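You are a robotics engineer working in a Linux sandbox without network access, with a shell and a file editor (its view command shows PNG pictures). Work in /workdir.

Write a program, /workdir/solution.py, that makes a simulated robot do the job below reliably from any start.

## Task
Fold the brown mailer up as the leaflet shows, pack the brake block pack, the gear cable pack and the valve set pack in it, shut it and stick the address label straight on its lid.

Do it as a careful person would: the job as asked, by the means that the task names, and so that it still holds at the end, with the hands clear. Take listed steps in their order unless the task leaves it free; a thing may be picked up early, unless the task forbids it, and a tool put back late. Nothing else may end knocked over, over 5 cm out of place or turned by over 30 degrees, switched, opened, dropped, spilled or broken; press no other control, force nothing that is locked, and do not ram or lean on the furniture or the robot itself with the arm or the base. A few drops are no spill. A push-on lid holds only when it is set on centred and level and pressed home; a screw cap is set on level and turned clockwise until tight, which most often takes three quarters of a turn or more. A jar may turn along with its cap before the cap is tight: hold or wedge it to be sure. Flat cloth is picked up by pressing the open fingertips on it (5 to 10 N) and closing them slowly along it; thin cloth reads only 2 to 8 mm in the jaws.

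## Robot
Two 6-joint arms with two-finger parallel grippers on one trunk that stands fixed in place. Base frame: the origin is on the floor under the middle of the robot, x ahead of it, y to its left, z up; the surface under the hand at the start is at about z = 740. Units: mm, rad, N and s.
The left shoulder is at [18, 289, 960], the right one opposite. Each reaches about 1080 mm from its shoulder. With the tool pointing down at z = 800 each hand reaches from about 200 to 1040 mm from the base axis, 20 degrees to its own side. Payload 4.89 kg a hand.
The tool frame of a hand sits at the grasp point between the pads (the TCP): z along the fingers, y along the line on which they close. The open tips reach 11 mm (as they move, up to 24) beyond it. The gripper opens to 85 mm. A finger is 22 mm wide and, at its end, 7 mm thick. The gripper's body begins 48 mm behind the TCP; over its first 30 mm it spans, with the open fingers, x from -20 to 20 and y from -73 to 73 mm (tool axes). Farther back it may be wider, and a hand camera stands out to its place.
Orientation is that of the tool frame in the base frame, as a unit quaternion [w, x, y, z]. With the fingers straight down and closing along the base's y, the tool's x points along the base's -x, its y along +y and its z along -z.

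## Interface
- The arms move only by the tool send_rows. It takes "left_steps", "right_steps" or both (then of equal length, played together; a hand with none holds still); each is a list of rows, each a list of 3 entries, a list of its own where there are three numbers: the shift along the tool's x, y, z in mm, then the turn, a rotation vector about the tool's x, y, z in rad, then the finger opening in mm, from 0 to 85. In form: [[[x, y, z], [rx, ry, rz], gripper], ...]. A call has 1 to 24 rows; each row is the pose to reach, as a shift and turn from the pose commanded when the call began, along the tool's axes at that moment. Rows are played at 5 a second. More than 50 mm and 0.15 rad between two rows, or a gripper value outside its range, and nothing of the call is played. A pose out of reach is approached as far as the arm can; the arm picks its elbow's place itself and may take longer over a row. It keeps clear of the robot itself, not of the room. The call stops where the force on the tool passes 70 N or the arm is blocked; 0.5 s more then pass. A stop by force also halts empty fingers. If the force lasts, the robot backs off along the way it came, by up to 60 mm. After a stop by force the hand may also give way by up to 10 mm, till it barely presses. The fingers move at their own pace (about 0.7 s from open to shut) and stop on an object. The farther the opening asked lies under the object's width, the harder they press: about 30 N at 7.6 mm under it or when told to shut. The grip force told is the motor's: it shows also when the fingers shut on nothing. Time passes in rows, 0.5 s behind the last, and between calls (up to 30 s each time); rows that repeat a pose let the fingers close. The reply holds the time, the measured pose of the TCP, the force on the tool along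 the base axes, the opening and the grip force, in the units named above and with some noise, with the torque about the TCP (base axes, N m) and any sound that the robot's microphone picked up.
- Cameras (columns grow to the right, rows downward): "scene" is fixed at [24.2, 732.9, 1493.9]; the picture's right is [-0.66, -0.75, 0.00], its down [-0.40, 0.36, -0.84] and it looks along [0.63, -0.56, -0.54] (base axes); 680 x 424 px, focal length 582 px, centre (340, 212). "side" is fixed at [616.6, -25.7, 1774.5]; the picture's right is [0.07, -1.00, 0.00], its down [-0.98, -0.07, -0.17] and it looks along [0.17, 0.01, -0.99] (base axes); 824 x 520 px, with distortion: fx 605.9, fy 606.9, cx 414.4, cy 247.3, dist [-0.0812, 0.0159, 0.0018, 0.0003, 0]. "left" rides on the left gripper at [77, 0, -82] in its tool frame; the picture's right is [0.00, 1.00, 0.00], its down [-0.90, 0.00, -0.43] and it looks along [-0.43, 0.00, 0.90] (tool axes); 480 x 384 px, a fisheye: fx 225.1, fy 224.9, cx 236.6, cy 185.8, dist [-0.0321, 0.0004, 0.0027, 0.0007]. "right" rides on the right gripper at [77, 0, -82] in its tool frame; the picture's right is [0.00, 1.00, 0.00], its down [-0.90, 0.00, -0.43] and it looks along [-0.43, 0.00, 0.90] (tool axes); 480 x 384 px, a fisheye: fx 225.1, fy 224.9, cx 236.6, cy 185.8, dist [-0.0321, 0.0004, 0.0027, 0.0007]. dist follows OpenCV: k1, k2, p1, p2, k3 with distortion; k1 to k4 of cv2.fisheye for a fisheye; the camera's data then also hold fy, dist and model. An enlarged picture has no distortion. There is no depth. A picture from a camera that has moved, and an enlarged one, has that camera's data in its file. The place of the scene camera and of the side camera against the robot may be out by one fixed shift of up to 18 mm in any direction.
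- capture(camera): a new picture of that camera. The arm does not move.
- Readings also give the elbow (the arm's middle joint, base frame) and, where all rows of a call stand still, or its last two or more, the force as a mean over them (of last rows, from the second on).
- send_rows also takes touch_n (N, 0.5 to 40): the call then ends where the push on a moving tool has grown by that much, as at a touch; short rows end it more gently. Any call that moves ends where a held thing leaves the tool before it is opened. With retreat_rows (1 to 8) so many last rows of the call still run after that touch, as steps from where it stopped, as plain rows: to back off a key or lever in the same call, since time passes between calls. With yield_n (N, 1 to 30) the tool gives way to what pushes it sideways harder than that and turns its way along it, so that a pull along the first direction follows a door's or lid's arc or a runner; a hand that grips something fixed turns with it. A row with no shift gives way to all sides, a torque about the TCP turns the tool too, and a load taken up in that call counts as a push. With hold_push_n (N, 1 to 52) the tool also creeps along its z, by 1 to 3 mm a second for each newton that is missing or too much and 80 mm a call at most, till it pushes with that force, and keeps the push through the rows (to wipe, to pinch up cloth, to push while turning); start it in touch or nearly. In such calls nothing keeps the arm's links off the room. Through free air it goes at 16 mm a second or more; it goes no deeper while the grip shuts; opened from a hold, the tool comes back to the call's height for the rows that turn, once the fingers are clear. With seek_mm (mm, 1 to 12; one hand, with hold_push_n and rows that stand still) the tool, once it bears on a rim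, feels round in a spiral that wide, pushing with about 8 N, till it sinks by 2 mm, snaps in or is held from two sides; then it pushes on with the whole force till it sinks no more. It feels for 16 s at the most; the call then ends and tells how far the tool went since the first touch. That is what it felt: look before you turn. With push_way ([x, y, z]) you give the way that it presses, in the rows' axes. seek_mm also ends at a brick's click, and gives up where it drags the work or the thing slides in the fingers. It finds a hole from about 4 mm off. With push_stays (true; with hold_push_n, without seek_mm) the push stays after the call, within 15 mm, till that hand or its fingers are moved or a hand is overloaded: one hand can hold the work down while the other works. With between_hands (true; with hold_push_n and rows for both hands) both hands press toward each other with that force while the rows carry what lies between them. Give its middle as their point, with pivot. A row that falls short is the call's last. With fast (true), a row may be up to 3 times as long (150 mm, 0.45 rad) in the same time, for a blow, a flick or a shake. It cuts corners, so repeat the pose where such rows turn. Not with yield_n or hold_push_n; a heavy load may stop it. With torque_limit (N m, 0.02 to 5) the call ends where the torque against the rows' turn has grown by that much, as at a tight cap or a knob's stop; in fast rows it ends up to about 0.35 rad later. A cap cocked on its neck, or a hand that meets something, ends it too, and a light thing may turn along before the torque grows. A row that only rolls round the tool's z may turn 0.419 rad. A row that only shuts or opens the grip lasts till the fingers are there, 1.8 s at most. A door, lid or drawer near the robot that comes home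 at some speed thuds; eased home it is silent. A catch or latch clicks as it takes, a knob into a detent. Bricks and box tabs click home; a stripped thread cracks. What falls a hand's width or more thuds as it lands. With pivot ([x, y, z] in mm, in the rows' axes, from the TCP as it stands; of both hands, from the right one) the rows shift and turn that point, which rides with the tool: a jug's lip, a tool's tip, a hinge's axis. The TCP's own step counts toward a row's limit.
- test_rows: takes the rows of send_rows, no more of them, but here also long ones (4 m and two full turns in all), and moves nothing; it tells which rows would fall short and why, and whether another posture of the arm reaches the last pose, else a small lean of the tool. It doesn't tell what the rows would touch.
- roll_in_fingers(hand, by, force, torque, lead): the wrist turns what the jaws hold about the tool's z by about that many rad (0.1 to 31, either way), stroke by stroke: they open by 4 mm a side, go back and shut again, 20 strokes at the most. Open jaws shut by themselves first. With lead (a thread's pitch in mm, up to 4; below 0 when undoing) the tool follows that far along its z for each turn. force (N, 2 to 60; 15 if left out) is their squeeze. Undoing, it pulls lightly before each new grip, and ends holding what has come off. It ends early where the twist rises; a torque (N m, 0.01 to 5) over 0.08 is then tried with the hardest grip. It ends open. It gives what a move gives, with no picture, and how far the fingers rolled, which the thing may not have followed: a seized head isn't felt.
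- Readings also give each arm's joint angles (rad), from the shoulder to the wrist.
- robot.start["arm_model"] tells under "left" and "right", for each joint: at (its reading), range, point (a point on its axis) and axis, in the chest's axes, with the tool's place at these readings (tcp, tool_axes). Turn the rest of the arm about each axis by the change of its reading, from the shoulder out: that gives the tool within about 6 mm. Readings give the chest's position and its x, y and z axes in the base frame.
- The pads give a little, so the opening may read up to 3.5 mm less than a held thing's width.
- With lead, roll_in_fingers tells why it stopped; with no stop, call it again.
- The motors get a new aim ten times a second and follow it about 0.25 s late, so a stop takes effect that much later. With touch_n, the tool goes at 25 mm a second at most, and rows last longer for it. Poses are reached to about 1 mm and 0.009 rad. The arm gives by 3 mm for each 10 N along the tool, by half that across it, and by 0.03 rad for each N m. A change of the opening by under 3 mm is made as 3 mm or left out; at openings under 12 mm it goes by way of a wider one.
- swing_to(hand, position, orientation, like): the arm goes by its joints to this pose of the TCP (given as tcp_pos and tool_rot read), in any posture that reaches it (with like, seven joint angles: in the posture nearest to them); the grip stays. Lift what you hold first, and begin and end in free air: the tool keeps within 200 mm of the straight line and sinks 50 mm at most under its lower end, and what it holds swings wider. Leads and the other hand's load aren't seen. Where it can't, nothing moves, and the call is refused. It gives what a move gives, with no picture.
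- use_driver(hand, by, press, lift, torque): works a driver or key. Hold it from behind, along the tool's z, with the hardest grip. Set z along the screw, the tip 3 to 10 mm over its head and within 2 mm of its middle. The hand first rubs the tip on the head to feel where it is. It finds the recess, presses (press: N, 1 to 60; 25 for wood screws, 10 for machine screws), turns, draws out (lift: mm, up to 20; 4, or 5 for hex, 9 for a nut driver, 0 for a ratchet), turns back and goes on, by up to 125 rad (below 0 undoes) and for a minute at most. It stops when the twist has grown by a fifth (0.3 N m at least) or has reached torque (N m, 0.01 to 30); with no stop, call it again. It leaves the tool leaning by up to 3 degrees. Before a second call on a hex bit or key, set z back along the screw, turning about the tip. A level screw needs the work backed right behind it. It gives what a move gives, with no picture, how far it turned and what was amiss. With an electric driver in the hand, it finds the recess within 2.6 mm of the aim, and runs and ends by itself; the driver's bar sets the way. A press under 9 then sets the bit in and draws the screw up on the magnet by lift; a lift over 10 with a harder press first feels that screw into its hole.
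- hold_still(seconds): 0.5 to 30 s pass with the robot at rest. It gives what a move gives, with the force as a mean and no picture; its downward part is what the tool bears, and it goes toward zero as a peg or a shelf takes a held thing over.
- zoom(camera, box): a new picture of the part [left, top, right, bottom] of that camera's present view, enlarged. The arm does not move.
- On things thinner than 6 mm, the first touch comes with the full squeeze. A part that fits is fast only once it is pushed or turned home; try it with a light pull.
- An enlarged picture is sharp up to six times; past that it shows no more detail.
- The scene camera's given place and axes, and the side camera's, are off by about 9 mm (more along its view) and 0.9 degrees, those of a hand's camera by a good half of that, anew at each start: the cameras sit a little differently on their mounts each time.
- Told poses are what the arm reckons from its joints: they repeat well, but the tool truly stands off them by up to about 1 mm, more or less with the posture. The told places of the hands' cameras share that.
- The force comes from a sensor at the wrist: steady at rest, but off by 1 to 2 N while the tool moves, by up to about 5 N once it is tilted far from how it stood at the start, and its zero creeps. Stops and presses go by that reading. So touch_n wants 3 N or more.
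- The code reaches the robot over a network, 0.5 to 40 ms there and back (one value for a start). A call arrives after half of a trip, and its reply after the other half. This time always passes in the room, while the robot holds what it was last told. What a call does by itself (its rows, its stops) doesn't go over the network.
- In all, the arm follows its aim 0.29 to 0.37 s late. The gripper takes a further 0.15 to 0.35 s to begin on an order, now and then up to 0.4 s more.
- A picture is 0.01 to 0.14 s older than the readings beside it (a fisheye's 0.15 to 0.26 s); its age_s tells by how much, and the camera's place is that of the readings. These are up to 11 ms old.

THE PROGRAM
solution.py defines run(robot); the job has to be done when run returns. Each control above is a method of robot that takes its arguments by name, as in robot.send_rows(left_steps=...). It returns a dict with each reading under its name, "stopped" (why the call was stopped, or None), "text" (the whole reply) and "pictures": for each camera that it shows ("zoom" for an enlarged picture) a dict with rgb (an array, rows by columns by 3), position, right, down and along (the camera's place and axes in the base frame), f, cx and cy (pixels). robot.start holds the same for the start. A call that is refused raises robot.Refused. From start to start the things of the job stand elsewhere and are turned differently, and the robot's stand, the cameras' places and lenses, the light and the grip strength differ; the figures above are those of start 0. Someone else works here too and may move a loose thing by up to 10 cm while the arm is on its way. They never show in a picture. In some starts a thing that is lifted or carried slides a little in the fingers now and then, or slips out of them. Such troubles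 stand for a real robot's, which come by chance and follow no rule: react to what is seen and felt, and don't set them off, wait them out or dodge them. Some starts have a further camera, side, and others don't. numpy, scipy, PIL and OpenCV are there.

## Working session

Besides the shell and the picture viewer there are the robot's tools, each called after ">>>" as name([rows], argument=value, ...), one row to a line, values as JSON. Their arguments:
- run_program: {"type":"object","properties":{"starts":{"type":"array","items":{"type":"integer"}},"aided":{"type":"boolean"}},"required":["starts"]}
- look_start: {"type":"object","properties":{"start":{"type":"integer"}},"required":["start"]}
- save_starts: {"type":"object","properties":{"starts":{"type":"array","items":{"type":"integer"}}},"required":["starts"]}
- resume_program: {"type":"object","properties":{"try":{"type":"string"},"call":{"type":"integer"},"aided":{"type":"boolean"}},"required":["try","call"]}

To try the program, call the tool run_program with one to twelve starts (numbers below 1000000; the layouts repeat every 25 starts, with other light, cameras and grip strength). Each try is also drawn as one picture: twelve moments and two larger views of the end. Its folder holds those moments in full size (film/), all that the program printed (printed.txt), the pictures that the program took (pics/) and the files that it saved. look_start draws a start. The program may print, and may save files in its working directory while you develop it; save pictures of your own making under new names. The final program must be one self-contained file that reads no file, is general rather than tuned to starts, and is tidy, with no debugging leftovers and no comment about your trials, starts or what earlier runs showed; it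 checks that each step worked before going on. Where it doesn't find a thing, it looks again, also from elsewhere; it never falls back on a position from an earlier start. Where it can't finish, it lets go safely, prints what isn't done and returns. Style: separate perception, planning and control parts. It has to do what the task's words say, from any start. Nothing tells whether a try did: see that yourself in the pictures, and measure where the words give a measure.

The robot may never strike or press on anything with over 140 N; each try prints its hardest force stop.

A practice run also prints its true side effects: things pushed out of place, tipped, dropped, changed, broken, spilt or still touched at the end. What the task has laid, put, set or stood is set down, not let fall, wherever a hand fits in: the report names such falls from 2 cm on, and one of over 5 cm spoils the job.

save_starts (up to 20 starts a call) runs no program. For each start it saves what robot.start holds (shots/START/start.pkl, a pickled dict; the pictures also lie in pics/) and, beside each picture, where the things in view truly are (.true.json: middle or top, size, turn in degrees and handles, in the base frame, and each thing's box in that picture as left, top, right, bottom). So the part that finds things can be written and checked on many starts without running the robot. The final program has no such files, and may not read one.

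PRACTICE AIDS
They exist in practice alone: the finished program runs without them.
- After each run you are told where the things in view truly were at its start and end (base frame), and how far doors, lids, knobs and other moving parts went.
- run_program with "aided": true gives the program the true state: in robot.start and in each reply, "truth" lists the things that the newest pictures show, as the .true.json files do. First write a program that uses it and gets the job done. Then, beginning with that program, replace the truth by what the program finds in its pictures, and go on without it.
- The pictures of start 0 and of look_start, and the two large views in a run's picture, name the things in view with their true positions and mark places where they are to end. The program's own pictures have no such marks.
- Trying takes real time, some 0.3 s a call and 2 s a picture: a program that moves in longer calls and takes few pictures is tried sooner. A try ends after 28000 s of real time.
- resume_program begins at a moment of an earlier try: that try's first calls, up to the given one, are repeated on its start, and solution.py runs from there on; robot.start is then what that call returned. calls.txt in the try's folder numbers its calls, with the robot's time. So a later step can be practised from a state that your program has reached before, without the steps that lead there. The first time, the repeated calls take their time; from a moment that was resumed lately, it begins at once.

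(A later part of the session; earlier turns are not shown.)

```bash
cd /workdir; cat src/1_geometry.py src/3_planning.py
```

```text
"""Fold a flat mailer up, put three packs in it, shut it and stick a label on its lid.

The file has five parts: geometry, perception, planning, control and the job.
Lengths are in mm and angles in degrees, except for the arms' joint angles (rad).
A pose is a 4 x 4 matrix. The mailer's frame has its origin on the table under the middle
of its base, x towards its right side, y towards its lid and z up. "Folds" is a dict of
crease angles, each named after the panel that it turns; a missing one lies flat.
"""
import re
from collections import namedtuple
from itertools import chain, combinations, product, repeat

import cv2
import numpy as np
from scipy.spatial.transform import Rotation


class Trouble(Exception):
    """A step did not go as it should."""


# ======================================================================================
# Geometry: poses, the things of the job and the robot's body
# ======================================================================================

TABLE = 740.0
HANDS = ('left', 'right')
OTHER = {'left': 'right', 'right': 'left'}
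DOWN = np.array([0.0, 0.0, -1.0])


def unit(vector):
    return np.asarray(vector, float) / np.linalg.norm(vector)


def sin_cos(angle):
    return np.sin(np.radians(angle)), np.cos(np.radians(angle))


def span(first, last, step):
    """Even steps from first to last, none longer than step."""
    return np.linspace(first, last, int(abs(last - first) / step) + 2)


def pose(point, rotation=np.eye(3)):
    matrix = np.eye(4)
    matrix[:3, :3], matrix[:3, 3] = rotation, point
    return matrix


def shift(x=0.0, y=0.0, z=0.0):
    return pose((x, y, z))


def turn(axis, angle, about=(0, 0, 0)):
    rotation = cv2.Rodrigues(unit(axis) * np.radians(angle))[0]
    return pose(about - rotation @ about, rotation)


def planar(x, y, yaw, z=0.0):
    sin, cos = sin_cos(yaw)
    return pose((x, y, z), [[cos, -sin, 0], [sin, cos, 0], [0, 0, 1]])


def yaw_of(frame):
    return float(np.degrees(np.arctan2(frame[1, 0], frame[0, 0])))


def inverse(frame):
    return pose(-frame[:3, :3].T @ frame[:3, 3], frame[:3, :3].T)


def apply(frame, points):
    return np.asarray(points, float) @ frame[:3, :3].T + frame[:3, 3]


def raised(frame, height):
    return shift(z=height) @ frame


def twist(a, b):
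    """The rotation vector (rad, in a's axes) that turns pose a like pose b."""
    return Rotation.from_matrix(a[:3, :3].T @ b[:3, :3]).as_rotvec()


def apart(a, b):
    """The distance and the angle between two poses."""
    return np.linalg.norm(a[:3, 3] - b[:3, 3]), np.degrees(np.linalg.norm(twist(a, b)))


def blend(a, b, part):
    return pose(a[:3, 3] + part * (b[:3, 3] - a[:3, 3]), a[:3, :3] @ cv2.Rodrigues(part * twist(a, b))[0])


def axes(z, x):
    """The rotation with this z axis whose x axis is nearest to x."""
    z = unit(z)
    x = unit(x - z * (z @ x))
    return np.column_stack([x, np.cross(z, x), z])


def rectangle(left, right, near, far):
    return [(left, near), (right, near), (right, far), (left, far)]


class Slab:
    """A flat solid: a convex, counter-clockwise outline from z = 0 to its thickness."""

    def __init__(self, corners, thickness):
        self.corners = np.array(corners, float)
        self.thickness = thickness
        self.sides = np.roll(self.corners, -1, axis=0) - self.corners
        rim = np.vstack([np.linspace(corner, corner + side, int(np.linalg.norm(side) / 5) + 1, endpoint=False)
                         for corner, side in zip(self.corners, self.sides)])
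        self.rims = np.stack([np.column_stack([rim, np.full(len(rim), z)]) for z in (0, thickness)])

    def distance(self, points):
        """How far points lie outside the outline, seen along z; below zero inside it."""
        offsets = np.asarray(points, float)[..., None, :2] - self.corners
        parts = np.clip((offsets * self.sides).sum(-1) / (self.sides ** 2).sum(-1), 0, 1)
        distance = np.linalg.norm(offsets - parts[..., None] * self.sides, axis=-1).min(-1)
        inside = (self.sides[:, 0] * offsets[..., 1] >= self.sides[:, 1] * offsets[..., 0]).all(-1)
        return np.where(inside, -distance, distance)


def block(length, width, height):
    return Slab(rectangle(-length / 2, length / 2, -width / 2, width / 2), height)


CARD = 3.0
Panel = namedtuple('Panel', 'parent hinge axis slab')


def lay_out_panels():
    """The panels of the flat mailer, each after its parent. The base may rock on its back crease."""
    def panel(parent, hinge, axis, corners):
        return Panel(parent, (*hinge, CARD / 2), axis, Slab(corners, CARD))

    panels = {
        'base': panel(None, (0, 54), (-1, 0, 0), rectangle(-93.4, 93.4, -54, 54)),
        'front wall': panel('base', (0, -54), (-1, 0, 0), rectangle(-91, 91, -113, -54)),
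        'back wall': panel('base', (0, 54), (1, 0, 0), rectangle(-91, 91, 54, 112.8)),
        'lid': panel('back wall', (0, 112.8), (1, 0, 0), rectangle(-83, 83, 112.8, 217.5)),
        'tuck': panel('lid', (0, 217.5), (1, 0, 0), [(-77.8, 217.5), (77.8, 217.5), (77.8, 250), (72, 264),
                                                     (58, 270.3), (-58, 270.3), (-72, 264), (-77.8, 250)]),
    }
    ear = [(90, 57.5), (140, 57.5), (140, 95.5), (116, 109), (90, 111.5)]
    right_half = (
        ('back ear', 'back wall', 90, ear),
        ('front ear', 'front wall', 90, [(x, -y) for x, y in reversed(ear)]),
        ('outer wall', 'base', 93.4, rectangle(93.4, 152.3, -55.5, 55.5)),
        ('wall top', 'outer wall', 152.3, rectangle(152.3, 159.1, -51.5, 51.5)),
        ('inner wall', 'wall top', 159.1, [(159.1, -51.5), (216.8, -48.3), (216.8, 48.3), (159.1, 51.5)]),
        ('wing', 'lid', 82.2, [(82.2, 115), (97, 118.5), (109, 127), (120, 140), (132.3, 161), (132.3, 194),
                               (82.2, 211)]),
    )
    for (side, sign), (name, parent, crease, corners) in product((('right', 1), ('left', -1)), right_half):
        parent = parent if parent in panels else f'{side} {parent}'
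        corners = [(sign * x, y) for x, y in corners][::sign]
        panels[f'{side} {name}'] = panel(parent, (sign * crease, 0), (0, -sign, 0), corners)
    return panels


PANELS = lay_out_panels()


def panel_frames(folds):
    """For each panel, the pose that takes it from the flat mailer to the folded one."""
    frames = {None: np.eye(4)}
    for name, panel in PANELS.items():
        frames[name] = frames[panel.parent] @ turn(panel.axis, folds.get(name, 0), panel.hinge)
    return frames


def mailer_solids(mailer, folds):
    frames = panel_frames(folds)
    return [(mailer @ frames[name], panel.slab) for name, panel in PANELS.items()]


def solid_points(solids):
    return np.vstack([apply(frame, slab.rims.reshape(-1, 3)) for frame, slab in solids])


class Pack(namedtuple('Pack', 'name length width height hue')):
    """A pack's frame lies on the table under its middle, with x along its length."""

    @property
    def slab(self):
        return block(self.length, self.width, self.height)


PACKS = (Pack('brake block pack', 78, 42, 18, hue=350),
         Pack('gear cable pack', 75, 52, 16, hue=222),
         Pack('valve set pack', 60, 36, 17, hue=50))

# The label's frame lies in its middle, with y towards the top of its print. On its stand,
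# the lower end of the label is free.
LABEL = block(50, 76, 0.1)
LABEL_HEIGHT = 60.0
STAND_FOOT = (shift(y=32, z=-LABEL_HEIGHT), block(80, 100, 20))


def tip_length(opening):
    """How far the fingertips stand out beyond the tool's origin."""
    return float(np.interp(opening, [0, 20, 40, 60, 85], [24, 23.6, 21.8, 18.5, 11]))


def finger_points(opening, finger):
    """Points along the edges of one finger (+1 or -1 along the tool's y), in the tool's frame."""
    pad = [(x, y, z) for x in (-11, 11) for y in (0, 7) for z in (0, -37.5)]
    link = [(x, y, z) for x in (-7.5, 7.5) for y, z in ((6, -6.5), (11, -6.5), (13, -12), (13, -42))]
    points = np.vstack([np.linspace(a, b, 24) for part in (pad, link) for a, b in combinations(part, 2)])
    return (points + (0, opening / 2, tip_length(opening))) * (1, finger, 1)


def hand_balls(opening):
    """Balls (x, y, z, radius) that cover a hand, in the tool's frame."""
    half, tip = opening / 2, tip_length(opening)
    finger = [(half + 5, tip - depth, 13) for depth in (6, 18, 30)]
    finger += [(half + 9, tip - 46, 20), (half + 24, tip - 48, 18), (half / 2 + 38, tip / 2 - 50, 18),
               (half / 4 + 55, -65 - half / 2, 19), (half / 2 + 10, -52, 24), (26, -82, 29)]
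    balls = [(0, sign * y, z, radius) for y, z, radius in finger for sign in (1, -1)]
    balls += [(0, 0, z, 44) for z in (-120, -150, -180)] + [(-40, 0, -105, 30), (84, 0, -102, 28)]
    return np.array(balls, float)


class Arm:
    """The kinematics of one arm, from the model that the robot tells."""

    MOVING = [0, 1, 3, 4, 5, 6]

    def __init__(self, start, hand):
        model = start['arm_model'][hand]
        chest = pose(start['chest position'], np.array(start['chest axes']).T)
        self.zero = np.array(model['at'])[self.MOVING]
        self.limits = np.array(model['range'])[self.MOVING]
        self.points = apply(chest, np.array(model['point'])[self.MOVING])
        self.axes = np.array([unit(chest[:3, :3] @ model['axis'][joint]) for joint in self.MOVING])
        tool_axes = np.array(model['tool_axes'])
        self.tool = chest @ pose(model['tcp'], axes(tool_axes[2], tool_axes[0]))

    def chain(self, joints):
        """The joints' points and axes, and the tool's pose."""
        frame, points, directions = np.eye(4), [], []
        for point, axis, angle in zip(self.points, self.axes, np.degrees(joints - self.zero)):
            frame = frame @ turn(axis, angle, point)
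            points.append(apply(frame, point))
            directions.append(frame[:3, :3] @ axis)
        return np.array(points), np.array(directions), frame @ self.tool

    def solve(self, target, joints):
        """The joint angles near the given ones that put the tool at the target, or None."""
        for _ in range(40):
            points, directions, tool = self.chain(joints)
            error = np.concatenate([(target[:3, 3] - tool[:3, 3]) / 300, tool[:3, :3] @ twist(tool, target)])
            if np.abs(error).max() < 1e-3:
                within = (joints > self.limits[:, 0] + 0.03) & (joints < self.limits[:, 1] - 0.03)
                return joints if within.all() else None
            jacobian = np.vstack([np.cross(directions, tool[:3, 3] - points).T / 300, directions.T])
            step = jacobian.T @ np.linalg.solve(jacobian @ jacobian.T + 1e-4 * np.eye(6), error)
            joints = joints + step * min(1, 0.3 / np.abs(step).max())
        return None

    def balls(self, joints):
        """Balls (x, y, z, radius) that cover the arm down to the hand."""
        points, directions, tool = self.chain(joints)
        _, shoulder, elbow, wrist_1, wrist_2, wrist_3 = points
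        across = directions[2] * np.sign((wrist_2 - wrist_1) @ directions[2])
        onward = unit(wrist_3 - wrist_2)
        links = ((shoulder, elbow + 130 * across, 60), (elbow + 150 * across, elbow - 25 * across, 62),
                 (elbow, wrist_1, 46), (wrist_1 - 35 * across, wrist_2 + 10 * across, 46),
                 (wrist_2 - 25 * onward, wrist_3 + 10 * onward, 46),
                 (wrist_3 - 25 * tool[:3, 2], apply(tool, (0, 0, -200)), 46))
        return np.vstack([np.linspace((*a, radius), (*b, radius), 10) for a, b, radius in links])
# ======================================================================================
# Planning: hand paths in the frames of the things, and room on the table
# ======================================================================================
# Paths at the mailer are written for the right hand at the right side; mirrored() gives
# the left hand's. Card springs back, so each crease is bent past its mark and held there.

Waypoint = namedtuple('Waypoint', 'pose opening step wait')
Hold = namedtuple('Hold', 'pose opening force', defaults=(0, 20))

SETTING_TIME = 3.0
FINGER_TIME = 0.8


def path(poses, step=40, opening=None, wait=0.0):
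    """Waypoints through the poses at step mm a row, resting at the last one for wait seconds."""
    poses = list(poses)
    openings = [opening] * len(poses) if np.ndim(opening) == 0 else opening
    waits = [0.0] * (len(poses) - 1) + [wait]
    return [Waypoint(frame, width, step, rest) for frame, width, rest in zip(poses, openings, waits)]


def placed(frame, waypoints):
    return [point._replace(pose=frame @ point.pose) for point in waypoints]


def mirrored(frame):
    return np.diag([-1.0, 1, 1, 1]) @ frame @ np.diag([1.0, -1, 1, 1])


def for_hand(hand, frame):
    return frame if hand == 'right' else mirrored(frame)


def attitude(lean, towards, camera):
    """A hand leaning from upright towards one azimuth, with its camera at another."""
    (sin, cos), (y, x) = sin_cos(lean), sin_cos(towards)
    return axes((-sin * x, -sin * y, -cos), np.array([*sin_cos(camera)[::-1], 0]))


def tool(point, rotation, opening=0, offset=(0, 0, 0)):
    """The hand's pose with the middle of its fingertips, moved by offset, at the point."""
    return pose(point - rotation @ np.add(offset, (0, 0, tip_length(opening))), rotation)


def fingertip(point, push, rotation):
    """The shut hand just touching, in the direction push, the plane through the point."""
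    tip = np.vstack([finger_points(0, finger) for finger in (1, -1)]) - (0, 0, tip_length(0))
    reach = (tip[tip[:, 2] >= -12] @ rotation.T @ push).max()
    return tool(point - reach * push, rotation)


def against(folds, name, spot, rotation, opening=0, finger=0, offset=(0, 0, 0)):
    """The hand with a fingertip (0 for both) against a panel's outer face, at a spot of the flat mailer."""
    panel = panel_frames(folds)[name]
    hand = tool(apply(panel, (*spot, 0)), rotation, opening, np.add(offset, (0, finger * (opening / 2 + 3), 0)))
    points = np.vstack([finger_points(opening, side) for side in (1, -1) if side * finger >= 0])
    points = apply(inverse(panel) @ hand, points)
    depth = points[PANELS[name].slab.distance(points) <= 0, 2].max()
    return pose(-depth * panel[:3, 2]) @ hand


def drawn_back(frame, height):
    """The hand drawn back along its own axis until it is at least this high over the table."""
    return frame @ shift(z=min(0, (TABLE + height - frame[2, 3]) / min(frame[2, 2], -0.5)))


def along_keys(keys, count):
    """Even steps from each row of numbers to the next."""
    return [row for a, b in zip(keys, keys[1:]) for row in np.linspace(a, b, count)]


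# ---- Places to look from

HOME = tool((235, -35, 190), attitude(22, 0, -90))
LOOKOUTS = (tool((90, -40, 230), attitude(5, 0, -120)), tool((150, 30, 240), attitude(10, 0, -10)),
            tool((330, 40, 200), attitude(10, -90, -90)))
LABEL_VIEW = tool((0, -22, 91), attitude(20, -90, -90))


# ---- The long walls. The mailer's front overhangs the table, so a finger gets under it.
< truncated lines 355-637 >
...(165, 0, -90, 78), raised(above_slot(pack), 15)]


def hand_gap(frame, opening, points):
    """How near a hand at this pose comes to the points."""
    balls = hand_balls(opening)
    gaps = np.linalg.norm(apply(frame, balls[:, :3])[:, None] - points, axis=2) - balls[:, 3:]
    return gaps.min(initial=np.inf)


# ---- The lid

OPEN_BOX = {'front wall': 90, 'back wall': 90,
            **{f'{side} {name}': 90 for side in HANDS
               for name in ('front ear', 'back ear', 'outer wall', 'wall top', 'inner wall')}}
WALL_PINCH = tool((90, -13, 40), attitude(30, -90, -90))
FRONT_PINCH = tool((35, -54, 40), attitude(0, 0, 0))
RIM_HOLD = Hold(tool((-95, -5, 62), attitude(23, 180, 180), 60, (-3, 0, 0)), opening=60, force=22)


def lid_frames(lid, tuck=0.0):
    return panel_frames({**OPEN_BOX, 'lid': lid, 'tuck': tuck})


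def lid_pinch(lid):
    """The left jaws across the top of the lid, reaching over the tuck."""
    return lid_frames(lid)['lid'] @ tool((10, 209, CARD / 2), attitude(90, 102, 180))


def plan_lid_pinch(lid):
    """Ends with the left jaws shut on the lid."""
    pinch = lid_pinch(lid)
    return (path([shift(x=-200, z=80) @ pinch, raised(pinch, 80)], opening=60) + path([pinch], 20)
            + path([pinch], opening=0, wait=FINGER_TIME))


def plan_lid_uprighting(lid):
    """The left hand takes the reclining lid where it can reach it, and bends it upright."""
    top = apply(lid_frames(lid)['tuck'], (0, 270.3, 0))
    pinch = shift(y=max(0, top[1] - 54 - 29)) @ lid_pinch(0)
    return (path([shift(x=-200, z=90) @ pinch, raised(pinch, 90)], opening=85) + path([pinch], 20)
            + path([lid_pinch(0)], 5, 4) + path([lid_pinch(0)], opening=0, wait=FINGER_TIME)
            + path(map(lid_pinch, span(0, 25, 4)), wait=SETTING_TIME) + path(map(lid_pinch, span(25, 0, 4))))


def plan_lid_release():
    pinch = lid_pinch(0)
    return path([pinch], opening=50, wait=FINGER_TIME) + path([raised(pinch, 80), shift(x=-200, z=80) @ pinch])


def plan_wing():
    def push(angle):
        lean, towards = np.interp(angle, [90, 160], [40, 56]), np.interp(angle, [-5, 90, 160], [20, -30, -72])
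        rotation = attitude(lean, towards, np.interp(angle, [0, 160], [-70, -10]))
        return against({**OPEN_BOX, 'right wing': angle}, 'right wing', (119, 170), rotation)

    start = shift(y=12) @ push(-10)
    return (path([shift(x=70) @ start, start], opening=0)
            + path(map(push, span(-10, 160, 8)), 12, wait=SETTING_TIME)
            + path([*map(push, span(160, 75, 12)), shift(x=70) @ push(75)], 25))


def tuck_pinch(lid, tuck):
    return lid_frames(lid, tuck)['tuck'] @ tool((0, 242, CARD / 2), attitude(90, 90, 0))


def plan_tuck(lid):
    """Twist the tuck over, and pull the lid forward by it so that it stays leaning over the box."""
    pinch, end = tuck_pinch(lid, 0), tuck_pinch(20, 46)
    twist_over = along_keys(((lid, 0), (-6, 91)), 16)
    pull = along_keys(((-6, 91), (25, 52), (46, 39)), 7)
    ease = along_keys(((46, 39), (20, 46)), 8)
    back_off = end @ shift(z=-50)
    return (path([shift(x=200, z=42) @ pinch, raised(pinch, 42)], opening=40) + path([pinch], 15)
            + path([pinch], opening=0, wait=FINGER_TIME)
            + path([tuck_pinch(*key) for key in twist_over], wait=SETTING_TIME)
            + path([tuck_pinch(*key) for key in pull], wait=SETTING_TIME)
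            + path([tuck_pinch(*key) for key in ease]) + path([end], opening=40, wait=FINGER_TIME)
            + path([back_off, shift(x=150, z=30) @ back_off]))


def astride_corner(lid, tuck, lean, slack=0.0):
    """The pose and opening with one fingertip on the tuck and the other on the lid."""
    frames, rotation = lid_frames(lid, tuck), attitude(lean, -90, 0)
    across = rotation[:, 1] * np.sign(rotation[1, 1])
    on_tuck, crease = apply(frames['tuck'], (0, 248.5, 0)), apply(frames['lid'], (0, 217.5, 0))
    normal = frames['lid'][:3, 2]
    opening = float(np.clip((crease - on_tuck) @ normal / (across @ normal) + slack, 0, 85))
    return tool(on_tuck + across * opening / 2, rotation, opening), opening


def on_lid(lid, opening, press=0.0):
    """The pose and opening with the rear fingertip on the lid."""
    rotation = attitude(25, -90, 0)
    across = rotation[:, 1] * np.sign(rotation[1, 1])
    point = apply(lid_frames(lid)['lid'], (0, 177.5, press))
    return tool(point - across * opening / 2, rotation, opening), opening


def plan_shutting(lid, tuck):
    """Curl the tuck under between the fingers, lead it in behind the front wall and press the lid down."""
    keys = ((lid, tuck, 0, 12), (max(lid, 40), max(tuck, 55), 0, 10), (48, 80, 5, 6), (50, 121, 18, 0),
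            (62, 121, 25, 0), (70, 116, 25, 0))
    poses, openings = zip(*[astride_corner(*key) for key in along_keys(keys, 7)])
    presses, press_openings = zip(on_lid(71, 56), on_lid(76, 66), on_lid(90, 66), on_lid(90, 66, 5))
    return (path([shift(x=170, z=60) @ poses[0], raised(poses[0], 50)], opening=openings[0])
            + path(poses[:1], 15) + path(poses, 8, openings) + path(presses, 3, press_openings, wait=SETTING_TIME)
            + path([raised(presses[-1], 25)], 8) + path([raised(presses[-1], 90)]))


# ---- The label

LABEL_SPOT = shift(x=18, z=60.4) @ turn((1, 0, 0), 1.3)
LABEL_DROOP = 32


def nip(y=-26.0, z=0.0):
    """The jaws above and below the label's lower end."""
    return tool((0, y, z), attitude(62, -90, 180))


def plan_label_nip():
    start = nip(-66, 4)
    return (path([raised(start @ shift(z=-40), 70), start], opening=30) + path([nip(z=4)], 10)
            + path([nip(z=4)], opening=0, wait=FINGER_TIME))


def plan_label_peel():
    return path([nip(-24, 14), nip(-20, 29), nip(-18, 54)], 5) + path([nip(-18, 94)], 10)


def laying(angle):
    """The jaws with the label's far end on the lid and the label rising to them at angle."""
    sin, cos = sin_cos(angle)
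    return nip(38 - 64.5 * cos, 64.5 * sin)


def thumb(y, z):
    return tool((0, y, z), attitude(15, 0, -90))


def plan_dabs():
    """Press the label down, spot by spot, from the end that is already stuck."""
    waypoints = []
    for y in (25, 11, -3, -17, -30):
        waypoints += path([thumb(y, 12)], 15) + path([thumb(y, -3)], 5, wait=0.6) + path([thumb(y, 12)], 8)
    return waypoints


# ---- Room on the table

def farthest_poses(erected):
    """For each hand, the poses that take most reach, in erecting the box or in shutting it."""
    ear = plan_ear('back', 90, -45)[:4]
    plans = ({'right': plan_tuck(0)[:2], 'left': plan_lid_uprighting(-25)[:2]} if erected else
             {'right': plan_back_lift(22)[:4] + plan_back_release()[8:10] + ear,
              'left': [point._replace(pose=mirrored(point.pose)) for point in ear]})
    return {hand: [point.pose for point in plan] for hand, plan in plans.items()}


OVERHANG = 21
BALANCE = shift(y=55)
OVERDRAG = 1.25
LOW_SWEEP = Slab(rectangle(-255, 255, -120, 30), 0)
HIGH_SWEEP = Slab([(-350, -120), (350, -120), (350, 30), (270, 190), (-270, 190), (-350, 30)], 0)


class Room:
    """Plans where on the table the flat mailer is folded and by which way it is dragged there.

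    edge is a frame on the table's front edge, turned like a mailer whose front is along it.
    """

    CELL, HALF = 4, 100

    def __init__(self, edge):
        self.edge = edge
        cells = np.arange(-self.HALF, self.HALF + 1) * self.CELL
        grid = np.stack(np.meshgrid(cells, cells, indexing='ij'), axis=-1)
        self.field = np.min([panel.slab.distance(grid) for panel in PANELS.values()], axis=0)
        self.corners = np.vstack([panel.slab.rims[0] for panel in PANELS.values()])[::4]

    def station(self, along, inset=0.0):
        """The mailer's pose at a place along the edge, with its front overhanging unless it is inset."""
        return self.edge @ shift(along, 54 - OVERHANG + inset)

    def depth(self, points):
        """How far points lie behind the table's edge."""
        return apply(inverse(self.edge), points)[..., 1]

    def along(self, thing):
        return apply(inverse(self.edge), thing[:3, 3])[0]

    def gaps(self, mailers, points):
        """How near the flat mailer comes to each point, over all these poses."""
        local = np.einsum('mji,mpj->mpi', mailers[:, :3, :3], points - mailers[:, None, :3, 3])
        cells = np.clip(np.rint(local[..., :2] / self.CELL).astype(int) + self.HALF, 0, 2 * self.HALF)
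        return self.field[cells[..., 0], cells[..., 1]].min(axis=0)

    @staticmethod
    def leg(start, end, parts):
        """Poses on the way from start to end, turning about the mailer's point of balance."""
        a, b = start @ BALANCE, end @ BALANCE
        yaw, by = yaw_of(a), yaw_of(inverse(a) @ b)
        return np.array([planar(*(a + part * (b - a))[:2, 3], yaw + part * by, TABLE) @ inverse(BALANCE)
                         for part in parts])

    @staticmethod
    def length(start, end):
        distance, angle = apart(start @ BALANCE, end @ BALANCE)
        return distance + 2.6 * angle

    def routes(self, mailer, station):
        """Ways to the station, as lists of poses: straight, or by a place where the mailer turns."""
        yield [mailer, station]
        start, end = mailer @ BALANCE, station @ BALANCE
        by = yaw_of(inverse(start) @ end)
        for x, y, part in product((-40, 0, 40, 80), (-80, -40, 0, 40, 80), (0, 0.5, 1)):
            via = planar(end[0, 3] + x, (start[1, 3] + end[1, 3]) / 2 + y, yaw_of(start) + part * by, TABLE)
            yield [mailer, via @ inverse(BALANCE), station]

    def sweep(self, route):
        return np.vstack([self.leg(a, b, span(0, 1, 14 / (1 + self.length(a, b)))) for a, b in zip(route, route[1:])])

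    def in_the_way(self, route, sweep, thing, margin):
        """Whether the mailer on its route, or a hand at the station, comes too near a thing's points."""
        at_start = self.gaps(sweep[:1], thing).min()
        return (self.gaps(sweep, thing).min() < min(margin, at_start - 4)
                or LOW_SWEEP.distance(apply(inverse(route[-1]), thing)).min() < margin)

    def folding_stations(self):
        return [self.station(along) for along in range(-60, 150, 15)]

    def plan(self, mailer, packs, label, stations):
        """The best route to one of the stations, and the packs that have to make way for it."""
        stand = solid_points([(label @ STAND_FOOT[0], STAND_FOOT[1])])[::3]
        tall = solid_points([(label, LABEL)])
        things = {pack: solid_points([(frame, pack.slab)])[::4] for pack, frame in packs.items()}
        farthest = max(self.depth(apply(mailer, self.corners)).max(), 320) + 10
        best = (np.inf, None, None)
        for station in stations:
            if HIGH_SWEEP.distance(apply(inverse(station), tall)).min() < 15:
                continue
            for route in self.routes(mailer, station):
                cost = sum(self.length(a, b) + 80 for a, b in zip(route, route[1:])) + abs(self.along(station)) / 2
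                if cost >= best[0]:
                    continue
                sweep = self.sweep(route)
                reach = max(self.depth(apply(frame, self.corners)).max() for frame in sweep[::2])
                if reach > farthest or self.in_the_way(route, sweep, stand, 20):
                    continue
                blocking = [pack for pack, points in things.items() if self.in_the_way(route, sweep, points, 15)]
                best = min(best, (cost + 500 * len(blocking), route, blocking), key=lambda option: option[0])
        if best[1] is None:
            raise Trouble('there is no room to bring the mailer to the edge of the table')
        return best[1:]

    def parking(self, pack, packs, mailer, suits):
        """The nearest pose that suits, to which a pack can be shoved without meeting anything."""
        start = packs[pack]
        others = [(frame, other.slab) for other, frame in packs.items() if other is not pack]
        outermost = max(self.along(frame) for frame in packs.values()) + 50
        offsets = sorted(product(range(-200, 201, 15), repeat=2), key=lambda offset: np.hypot(*offset))
        for x, y in offsets[1:]:
            spot = shift(x, y) @ start
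            if self.along(spot) > outermost or self.depth(spot[:3, 3]) < 65 or spot[0, 3] > max(start[0, 3], 880):
                continue
            way = [solid_points([(blend(start, spot, part), pack.slab)])[::4] for part in np.linspace(0, 1, 7)]
            gaps = [min(slab.distance(apply(inverse(frame), points)).min() for frame, slab in others + mailer)
                    for points in way]
            if min(gaps) >= min(10, gaps[0] - 1) and gaps[-1] > 30 and suits(spot):
                return spot
        raise Trouble(f'there is no free place for the {pack.name}')

    def packing_stations(self, packs, label):
        """Poses for the erected box, those wholly on the table and well between packs and label first."""
        by_packs = min(self.along(frame) for frame in packs.values()) - 250
        by_label = self.along(label) + 220
        places = sorted(range(-60, 61, 10), key=lambda along: max(0, along - by_packs)
                        + 3 * max(0, by_label - along) + 0.2 * abs(along))
        return [self.station(along, OVERHANG + inset) for inset in (10, 0, -10) for along in places[:5]]

    def stroke(self, mailer, goal, folds):
        """For each hand, the fingertip's points for one drag of the mailer towards the goal.

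        The fingertips slip on the card, so they go farther than the mailer is to go.
        """
        frames = panel_frames({**folds, 'base': 0})
        flat = [panel.slab for name, panel in PANELS.items() if frames[name][2, 2] > 0.99]

        def inside(points, margin):
            return np.min([slab.distance(points) for slab in flat], axis=0) < -margin

        spots = np.array([(x, y, CARD) for x in range(-200, 201, 10) for y in range(-100, 251, 10)], float)
        tall = solid_points(mailer_solids(np.eye(4), {**folds, 'base': 0}))
        room = np.linalg.norm(spots[:, None, :2] - tall[tall[:, 2] > 25, :2], axis=2).min(axis=1, initial=np.inf)
        spots = spots[inside(spots, 20) & (room > 65)]
        for longest in (130, 70, 35):
            part = min(1.0, longest / max(self.length(mailer, goal), 1))
            poses = self.leg(mailer, goal, np.linspace(0, part * OVERDRAG, 14))
            slip = inverse(self.leg(mailer, goal, [part])[0]) @ poses[-1]
            tracks = np.stack([apply(frame, spots[inside(apply(slip, spots), 5)]) for frame in poses], axis=1)
            tracks = tracks[(self.depth(tracks).min(axis=1) > 15) & (tracks[..., 0].max(axis=1) < 900)]
            offsets = tracks[:, None] - tracks[None]
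            spread = np.minimum(offsets[..., 1].min(axis=2), 260) - 0.1 * np.abs(offsets[..., 0]).max(axis=2)
            if spread.max(initial=0) > 180:
                return dict(zip(HANDS, tracks[list(np.unravel_index(spread.argmax(), spread.shape))]))
        raise Trouble('the hands find no places to drag the mailer by')
```

```bash
cd /workdir; sed -n 78,365p src/3_planning.py
```

```text
# ---- The long walls. The mailer's front overhangs the table, so a finger gets under it.

OVERFOLD = 160
EARS_DOWN = 140
BACK_WALL_HOLD = Hold(fingertip((10, 88, CARD), DOWN, attitude(20, 180, 180)))
FLAT_HOLD = Hold(fingertip((-15, 25, CARD), DOWN, attitude(40, 180, 180)))
BASE_HOLD = Hold(fingertip((10, -7, CARD), DOWN, attitude(40, 180, -90)), force=21)
SIDE_HOLD = Hold(tool((-172, 9, CARD), attitude(21, 180, 180), 56, (11, 0, 0)), opening=56)


def ramp(angle, hinge, length, lean, depth=10, press=0.0):
    """The fingertip under a panel that points to the front from its hinge, raised by angle."""
    rotation = attitude(lean, -90, -90)
    sin, cos = sin_cos(angle)
    normal, outward = np.array([0, sin, cos]), np.array([0, -cos, sin])
    if angle < 90 - lean:
        return tool(hinge + length * outward - CARD / 2 * normal, rotation, offset=(-11, 0, -depth))
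    return fingertip(hinge + (length - depth) * outward + (press - CARD / 2) * normal, normal, rotation)


def behind(angle, radius, x, rotation, bend=0.0, press=0.0):
    """The fingertip behind the back wall, or behind the lid, which leads the wall by bend."""
    wall = min(radius, 58.8)
    sin, cos = sin_cos(angle)
    point = np.array([x, 54 + wall * cos, CARD / 2 + wall * sin])
    if radius > wall:
        sin, cos = sin_cos(angle + bend)
        point += (radius - wall) * np.array([0, cos, sin])
    normal = np.array([0, -sin, cos])
    return fingertip(point + (press - CARD / 2) * normal, normal, rotation)


def plan_back_crease():
    """Rock the base up about the back crease, so that the lid later stands off the table."""
    def under(angle):
        return ramp(angle, (38, 54, CARD / 2), 167, min(45, 82 - angle), depth=14)

    start, end = shift(y=-22) @ under(-3), shift(y=-30) @ under(14)
    return (path([raised(start, 130), raised(start, 60)], opening=0) + path([start], 15)
            + path(map(under, span(-3, 62, 4)), 15, wait=SETTING_TIME)
            + path([*map(under, span(62, 14, 6)), end], 20) + path([shift(y=-20, z=100) @ end]))


def plan_front_wall():
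    def under(angle, press=0.0):
        return ramp(angle, (38, -54, CARD / 2), 58.8, np.interp(angle, [45, 120], [45, 15]), press=press)

    start = shift(y=-22) @ under(-8)
    return (path([raised(start, 130), raised(start, 60)], opening=0) + path([start, under(-8)], 15)
            + path([*map(under, span(-8, OVERFOLD, 5)), under(OVERFOLD, 8)], 8, wait=1.5 * SETTING_TIME)
            + path([*map(under, span(155, 75, 10)), shift(y=-15, z=70) @ under(75)]))


def at_wing(angle, bend, towards=0):
    """The fingertip against the far edge of the right wing, with the back wall at angle."""
    rotation = attitude(20, towards, 0)
    if angle + bend >= 90:
        return behind(angle, 133, 97, rotation, bend)
    (wall_sin, wall_cos), (sin, cos) = sin_cos(angle), sin_cos(angle + bend)
    point = (97, 54 + 58.8 * wall_cos + 92 * cos + CARD / 2 * sin, CARD / 2 + 58.8 * wall_sin + 92 * sin - 18)
    return fingertip(point, np.array([0, -1.0, 0]), rotation)


def reach_wing(angle):
    """The hand comes down behind the wing, leaning towards the robot for the sake of its reach."""
    start = shift(y=15) @ at_wing(angle, 0, towards=-25)
    return path([shift(110, -30, 100) @ start, raised(start, 60), start], opening=0)


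def plan_back_lift(rest):
    """Pull the lid up from its rest angle, so that the back wall stays half raised."""
    low = rest - 7
    return (reach_wing(low)
            + path([at_wing(a, min(10, a - low)) for a in span(low, 82, 4)[1:]], 14, wait=SETTING_TIME)
            + path([at_wing(a, 0) for a in span(85, 33, 6)], 20) + reach_wing(33)[::-1])


def on_back_wall(angle, radius, press=0.0):
    return behind(angle, radius, 37, attitude(35, 55, 0), press=press)


def plan_back_wall(rest):
    """Pull the lid over to the front and slide down to the back wall, which ends with its ears on the sides."""
    def slide(part):
        rotation = attitude(20 + 15 * part, 55 * part, 0)
        return behind(124 + 16 * part, 133 - 85 * part, 97 - 60 * min(1, 1.5 * part), rotation, 10 * (1 - part))

    low = rest - 8
    return (reach_wing(low) + path([at_wing(a, min(10, a - low)) for a in span(low, 124, 4)[1:]], 14)
            + path([*map(slide, np.linspace(0, 1, 14)), on_back_wall(EARS_DOWN, 44, press=3)], 10))


def under_lid(slope, wall=EARS_DOWN):
    """The left fingertip under the end of the lid, which rises to the front at this slope."""
    sin, cos = sin_cos(wall)
    return ramp(slope, (-25, 54 + 58.8 * cos, CARD / 2 + 58.8 * sin), 157.5, min(45, 85 - slope), depth=14)


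def plan_lid_recline():
    """The left hand leaves its hold and bends the lid back, clear of the front wall and, later, of the hands."""
    start, end = shift(y=-25) @ under_lid(24), shift(y=-35) @ under_lid(45)
    return (path([raised(SIDE_HOLD.pose, 40)])
            + path([shift(-30, -130, 60) @ SIDE_HOLD.pose, shift(x=-120) @ start, start], opening=0)
            + path(map(under_lid, span(24, 86, 4)), 15, wait=SETTING_TIME)
            + path([*map(under_lid, span(86, 45, 6)), end], 20) + path([shift(x=-170, z=20) @ end]))


def plan_back_overfold():
    """The fingertip goes nearly straight down, lest it squeeze the mailer out to the front."""
    keys = along_keys(((EARS_DOWN, 44, 3), (OVERFOLD, 40, 7)), 12)
    return path([on_back_wall(*key) for key in keys], wait=1.5 * SETTING_TIME)


def plan_back_release():
    """Let the wall rise, and leave sideways behind the ear."""
    def aside(x, y, towards):
        return tool((x, y, 30), attitude(35, towards, 0))

    ease = [on_back_wall(155 - 65 * part, 42 - 14 * part) for part in np.linspace(0, 1, 8)]
    return (path([*ease, aside(82, 89, 48), aside(117, 94, 42), aside(147, 94, 35)], 12)
            + path([raised(aside(207, 73, 30), 45), HOME], 25))


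def plan_back_freeing():
    """Push the lid up, should the ears have jammed the wall folded over."""
    start = shift(y=-35) @ under_lid(45)
    return (path([shift(x=220, z=30) @ start, start], opening=0)
            + path(map(under_lid, span(45, 90, 4)), 15, wait=SETTING_TIME) + path([shift(220, -50) @ under_lid(90)]))


# ---- The ears and the side walls

INSIDE_HOLD = Hold(fingertip((-38, 0, CARD), DOWN, attitude(11, 205, -122)))
FIRM_INSIDE_HOLD = INSIDE_HOLD._replace(force=28)
INNER_FINGER = 1
SPREAD = 44


def plan_ear(end, wall, rest):
    """Push the front or back ear round into the box, from its rest angle on a wall that stands at this angle."""
    def push(angle):
        if end == 'back':
            lean, towards = np.interp(angle, [20, 80], [45, 40]), np.interp(angle, [-35, 20, 80, 150], [30, 5, -10, -55])
            rotation = attitude(lean, towards, np.interp(angle, [0, 80], [-125, -100]))
        else:
            lean, towards = np.interp(angle, [60, 150], [24, 36]), np.interp(angle, [-55, -20, 110, 160], [-35, 0, 0, 20])
            rotation = attitude(lean, towards, -100)
        folds = {f'{end} wall': np.interp(angle, [0, 90], [wall, 90]), f'right {end} ear': angle}
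        return against(folds, f'right {end} ear', (125, 76 * outward), rotation)

    outward, low = 1 if end == 'back' else -1, min(rest, -20) - 4
    start = shift(50, 18 * outward) @ push(low)
    return (path([shift(40, -20 * (outward + 1), 90) @ start, raised(start, 30)], opening=0)
            + path([start, shift(8, 16 * outward) @ push(low)], 15)
            + path(map(push, span(low, OVERFOLD, 8)), 14, wait=SETTING_TIME)
            + path([*map(push, span(OVERFOLD, 76, 12)), shift(x=60, z=70) @ push(76)], 25))


def plan_uprighting():
    """Folding the ears pulls the long walls outwards: nudge them back."""
    def back(angle):
        return against({'back wall': angle}, 'back wall', (84, 88), attitude(55, 20, -140))

    def front(angle):
        return against({'front wall': angle}, 'front wall', (70, -100), attitude(30, -50, -100))

    return (path([shift(70, 10, 70) @ back(74), shift(x=40) @ back(74), back(74)], opening=0)
            + path([back(94)], 5, wait=0.4) + path([back(80), shift(x=60) @ back(80)], 20)
            + path([shift(x=90, z=30) @ front(72), front(72)])
            + path([front(94)], 5, wait=0.4) + path([front(70), shift(x=50, z=30) @ front(70)], 20))


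def plan_side_crease():
    """Lift the side by its overhanging front edge, so that its far end stays off the table."""
    def under(angle):
        rotation = attitude(58, np.interp(angle, [15, 65], [-90, -60]), -90)
        return against({'right outer wall': angle}, 'right outer wall', (142, -55.5), rotation, offset=(-11, 0, -12))

    start, end = shift(y=-25) @ under(-8), shift(y=-35) @ under(16)
    return (path([shift(x=40, z=130) @ start, raised(start, 40)], opening=0) + path([start], 20)
            + path(map(under, span(-8, 66, 4)), 12, wait=SETTING_TIME)
            + path([*map(under, span(66, 16, 6)), end], 20) + path([shift(40, -20, 110) @ end]))


def plan_side_wall(rest):
    """Raise the side from its rest angle, press its narrow top over the ears and roll the inner wall in."""
    def heave(angle):
        opening = np.interp(angle, [55, 85], [0, SPREAD])
        spot = (np.interp(angle, [15, 50], [208, 193]), 0)
        rotation = attitude(np.interp(angle, [35, 90], [45, 25]), 0, -90)
        return against({'right outer wall': angle}, 'right inner wall', spot, rotation, opening, INNER_FINGER), opening

    def roll(angle):
        rotation = attitude(np.interp(angle, [0, 60, 90], [25, 15, 11]), 0, -90)
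        folds = {'right outer wall': 90, 'right wall top': angle}
        spot = (np.interp(angle, [5, 45], [193, 180]), 0)
        return against(folds, 'right inner wall', spot, rotation, SPREAD, INNER_FINGER)

    low = rest - 7
    poses, openings = zip(*map(heave, span(low, 90, 4)))
    start = shift(x=28) @ poses[0]
    return (path([shift(x=20, z=110) @ start, raised(start, 40)], opening=0) + path([start], 15)
            + path(poses, 12, openings) + path(map(roll, span(0, 90, 5)), 8)
            + path([inner_finger(68, 50, 10), inner_finger(67, 38, 8)], 2, wait=SETTING_TIME) + plan_inner_wall())


def plan_side_retake(rest):
    """Raise a side that has sprung back with its inner wall curled, which the open jaws reach round."""
    upright = tool((96, 0, 46), attitude(14, 0, -90), 62, (0, -INNER_FINGER * 31, 0))
    outer = PANELS['right outer wall']
    poses = [turn(outer.axis, angle - 90, outer.hinge) @ upright for angle in span(rest - 8, 90, 4)]
    start = poses[0] @ shift(z=-45)
    return path([raised(start, 90), start], opening=62) + path(poses, 10) + plan_inner_wall()


def inner_finger(x, z, lean):
    return tool((x, 0, z), attitude(lean, 0, -90), SPREAD, (0, INNER_FINGER * SPREAD / 2, 0))


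def plan_inner_wall():
    """Push the inner wall down into the box and out against the ears, until its tabs find their slots."""
    down = ((66, 30, 4), (66, 11, -5))
    out = ((72, 13, -5), (92, 22, -5), (93, 23, -5), (94, 18, -5), (95, 9, -5))
    return (path([inner_finger(*key) for key in down], 4, SPREAD)
            + path([inner_finger(*key) for key in out], 2, wait=0.4)
            + path([inner_finger(72, 12, -5), inner_finger(72, 75, 0)]))


def plan_side_press(depth):
    """Press on the wall's top, so that the tabs click into the base."""
    def on_top(z):
        return tool((87.5, 0, z), attitude(0, 0, -90))

    return (path([on_top(90)], opening=0, wait=FINGER_TIME) + path([on_top(68)], 10)
            + path([on_top(62 - depth)], 3, wait=0.8) + path([on_top(110)]))


# ---- The packs

GRIP_DEPTH = 8.5
CARRY_HEIGHT = 30
Slot = namedtuple('Slot', 'x tilt')
# The outer packs go in tilted, so that the hand leans clear of the side walls. The fingers
# find no room beside the middle one, which is let go just above its neighbours.
SLOTS = dict(zip(PACKS, (Slot(-49, -12), Slot(44, 12), Slot(-5, 0))))
SLOT_Y = 6


def pack_grip(pack):
    """The hand's pose in the frame of the pack that it holds."""
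    return tool((0, 0, pack.height - GRIP_DEPTH), attitude(0, 0, 0), pack.width)


def pack_in_box(pack):
    """The pose at which a pack is let go in the mailer."""
    x, tilt = SLOTS[pack]
    sin = sin_cos(tilt)[0]
    height = CARD + 1 + abs(sin) * pack.width / 2 if tilt else CARD + 19.5 - (pack.height - GRIP_DEPTH)
    return shift(x, SLOT_Y, height) @ turn((0, 1, 0), -tilt) @ planar(0, 0, -90)


def above_slot(pack):
    return shift(x=-np.sign(SLOTS[pack].tilt) * 12, z=55) @ pack_in_box(pack)


def grips(pack, frame):
    """The pack's pose as seen from either end, the one with the hand's camera towards the robot first."""
    return sorted((frame, frame @ planar(0, 0, 180)), key=lambda end: end[0, 0] + 0.3 * end[1, 0])


def shoving_poses(pack, frame):
    """Ways to set the shut fingertips on the middle of a pack."""
    top = apply(frame, (0, 0, pack.height))
    return [fingertip(top, DOWN, attitude(lean, towards, camera))
            for lean, towards, camera in ((10, 180, 180), (25, 180, 180), (25, -135, -135), (35, 180, -120),
                                          (35, -90, -90), (35, -135, -60))]


def plan_carry(pack, start):
    """The pack's way, in the mailer's frame: low over the table, round the lid and up over the side wall."""
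    lifted = raised(start, CARRY_HEIGHT)
    aside = shift(x=max(0, 260 - start[0, 3])) @ lifted
    return [lifted, aside, pose((260, 0, CARRY_HEIGHT), start[:3, :3]), planar(175, 0, -90, CARRY_HEIGHT),
            planar(165, 0, -90, 78), raised(above_slot(pack), 15)]
```

```bash
cd /workdir; cat src/4_control.py
```

```text
# ======================================================================================
# Control: checked moves, touches and readings
# ======================================================================================

class Rig:
    """Moves the hands through waypoints in the base frame and keeps the latest readings."""

    ROW_TIME = 0.2
    ROW_TURN = 7.5
    ROWS_A_CALL = 24
    STIFFNESS = 2.5

    def __init__(self, robot):
        self.robot = robot
        self.reading = robot.start
        self.arms = {hand: Arm(robot.start, hand) for hand in HANDS}
        self.commanded = {hand: self.measured(hand) for hand in HANDS}
        self.aim = dict(self.commanded)
        self.opening = {hand: min(85.0, self.width(hand)) for hand in HANDS}
        self.table_front = 550.0
        self.heard = ''
        self.at_rest = True

    def measured(self, hand):
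        w, x, y, z = self.reading[f'{hand}_tool_rot']
        return pose(self.reading[f'{hand}_tcp_pos'], Rotation.from_quat([x, y, z, w]).as_matrix())

    def joints(self, hand):
        return np.array(self.reading[f'{hand}_joint angles'])[Arm.MOVING]

    def width(self, hand):
        return self.reading[f'{hand}_grip_width']

    def squeeze(self, hand):
        return self.reading[f'{hand}_finger_force']

    def lift_force(self, hand):
        return self.reading[f'{hand}_contact_force'][2]

    def balls(self):
        """Balls that cover both arms and hands as they stand."""
        parts = []
        for hand in HANDS:
            fingers = hand_balls(self.width(hand))
            parts += [self.arms[hand].balls(self.joints(hand)),
                      np.column_stack([apply(self.measured(hand), fingers[:, :3]), fingers[:, 3]])]
        return np.vstack(parts)

    def picture(self, camera):
        """A picture is a little old when it comes, so the arms first come to rest."""
        if not self.at_rest:
            self.reading, self.at_rest = self.robot.hold_still(seconds=0.5), True
        return self.robot.capture(camera=camera)['pictures'][camera]

    def rows(self, start, opening, waypoints):
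        """The poses and openings, one for each row, that lead through the waypoints."""
        rows = []
        for point in waypoints:
            distance, angle = apart(start, point.pose)
            count = max(1, int(np.ceil(max(distance / point.step, angle / self.ROW_TURN) - 1e-6)))
            goal = opening if point.opening is None else point.opening
            rows += [(blend(start, point.pose, part), opening + part * (goal - opening))
                     for part in np.arange(1, count + 1) / count]
            rows += [rows[-1]] * round(point.wait / self.ROW_TIME)
            start, opening = point.pose, goal
        return rows

    def reaches(self, hand, target):
        joints = self.joints(hand)
        for part in np.linspace(0, 1, 7)[1:]:
            joints = self.arms[hand].solve(blend(self.aim[hand], target, part), joints)
            if joints is None:
                return False
        return joints[2] > 0.25

    def check(self, rows):
        """Refuse rows that are out of reach, or bring an arm to the table or to the other arm."""
        joints = {hand: self.joints(hand) for hand in HANDS}
        balls = {hand: self.arms[hand].balls(joints[hand]) for hand in HANDS}
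        count = len(rows['left'])
        for index in (*range(1, count - 1, 2), count - 1):
            for hand in HANDS:
                solved = self.arms[hand].solve(rows[hand][index][0], joints[hand])
                if solved is None:
                    raise Trouble(f'a path is out of reach of the {hand} arm')
                if solved is not joints[hand]:
                    joints[hand], balls[hand] = solved, self.arms[hand].balls(solved)
                x, _, z, radius = balls[hand].T
                if (np.hypot(np.maximum(self.table_front - x, 0), np.maximum(z - TABLE, 0)) < radius + 5).any():
                    raise Trouble(f'a path would bring the {hand} arm to the table')
            left, right = balls['left'], balls['right']
            if (np.linalg.norm(left[:, None, :3] - right[:, :3], axis=2) < left[:, 3:] + right[:, 3]).any():
                raise Trouble('a path would bring the arms together')

    def move(self, paths, **options):
        """Play the hands' paths together. Tells whether a touch that was asked for ended the move."""
        rows = self.in_step({hand: self.rows(self.aim[hand], self.opening[hand], paths.get(hand, []))
                             for hand in HANDS})
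        self.check(rows)
        self.at_rest, resumed = False, 0
        while rows['left']:
            stop, played = self.send({hand: rows[hand][:self.ROWS_A_CALL] for hand in HANDS}, paths, options)
            rows = {hand: rows[hand][played:] for hand in HANDS}
            if not stop:
                continue
            if 'left the tool' in stop and resumed < 8:
                # This stop also comes when a finger leaves the card; the job checks its own grips.
                resumed += 1
                lead = {hand: self.rows(self.commanded[hand], rows[hand][0][1], path([rows[hand][0][0]], 20))
                        for hand in HANDS}
                rows = {hand: first + rows[hand][1:] for hand, first in self.in_step(lead).items()}
                continue
            self.aim.update({hand: self.commanded[hand] for hand in paths})
            if 'touch_n' in options and 'asked' in stop:
                return True
            self.aim = dict(self.commanded)
            raise Trouble(stop)
        return False

    def in_step(self, rows):
        """Both hands' rows at one length: a hand that is done stays where it is."""
        count = max(map(len, rows.values()))
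        last = {hand: rows[hand][-1] if rows[hand] else (self.aim[hand], self.opening[hand]) for hand in HANDS}
        return {hand: rows[hand] + [last[hand]] * (count - len(rows[hand])) for hand in HANDS}

    def send(self, rows, moving, options):
        """One call. Gives why it was stopped, if it was, and how many rows were completed."""
        steps = {}
        for hand in HANDS:
            here = self.commanded[hand]
            if hand in moving or not np.array_equal(here, rows[hand][0][0]):
                steps[f'{hand}_steps'] = [[apply(inverse(here), frame[:3, 3]).tolist(), twist(here, frame).tolist(),
                                           float(np.clip(opening, 0, 85))] for frame, opening in rows[hand]]
        self.reading = self.robot.send_rows(**steps, **options)
        self.heard += ''.join(re.findall(r'heard:(.*)', self.reading['text']))
        short = re.search(r'.*out of reach.*', self.reading['text'])
        stop, last = self.reading['stopped'] or (short and short.group()), len(rows['left'])
        row = re.search(r'row (\d+)', stop or '')
        last = min(int(row.group(1)), last) if row else last
        for hand in HANDS:
            self.aim[hand], self.opening[hand] = rows[hand][last - 1]
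            self.commanded[hand] = self.measured(hand) if stop else self.aim[hand]
        return stop, last - 1 if stop else last

    def grip(self, hand, opening):
        self.move({hand: path([self.aim[hand]], opening=opening, wait=FINGER_TIME)})

    def feel(self, hand, target, force=4):
        """Go slowly towards the target. Tells whether the hand touched something on its way."""
        return self.move({hand: path([target], 8)}, touch_n=force)

    def bear_down(self, hand, force, idle):
        """Press down with about this force; idle is what the sensor read before the touch."""
        for _ in range(4):
            missing = force - (self.lift_force(hand) - idle)
            if abs(missing) < 0.12 * force:
                return
            self.move({hand: path([raised(self.aim[hand], -missing / self.STIFFNESS)], 4, wait=0.2)})
        if abs(force - (self.lift_force(hand) - idle)) > 0.4 * force:
            raise Trouble(f'the {hand} hand finds nothing firm to press on')
```

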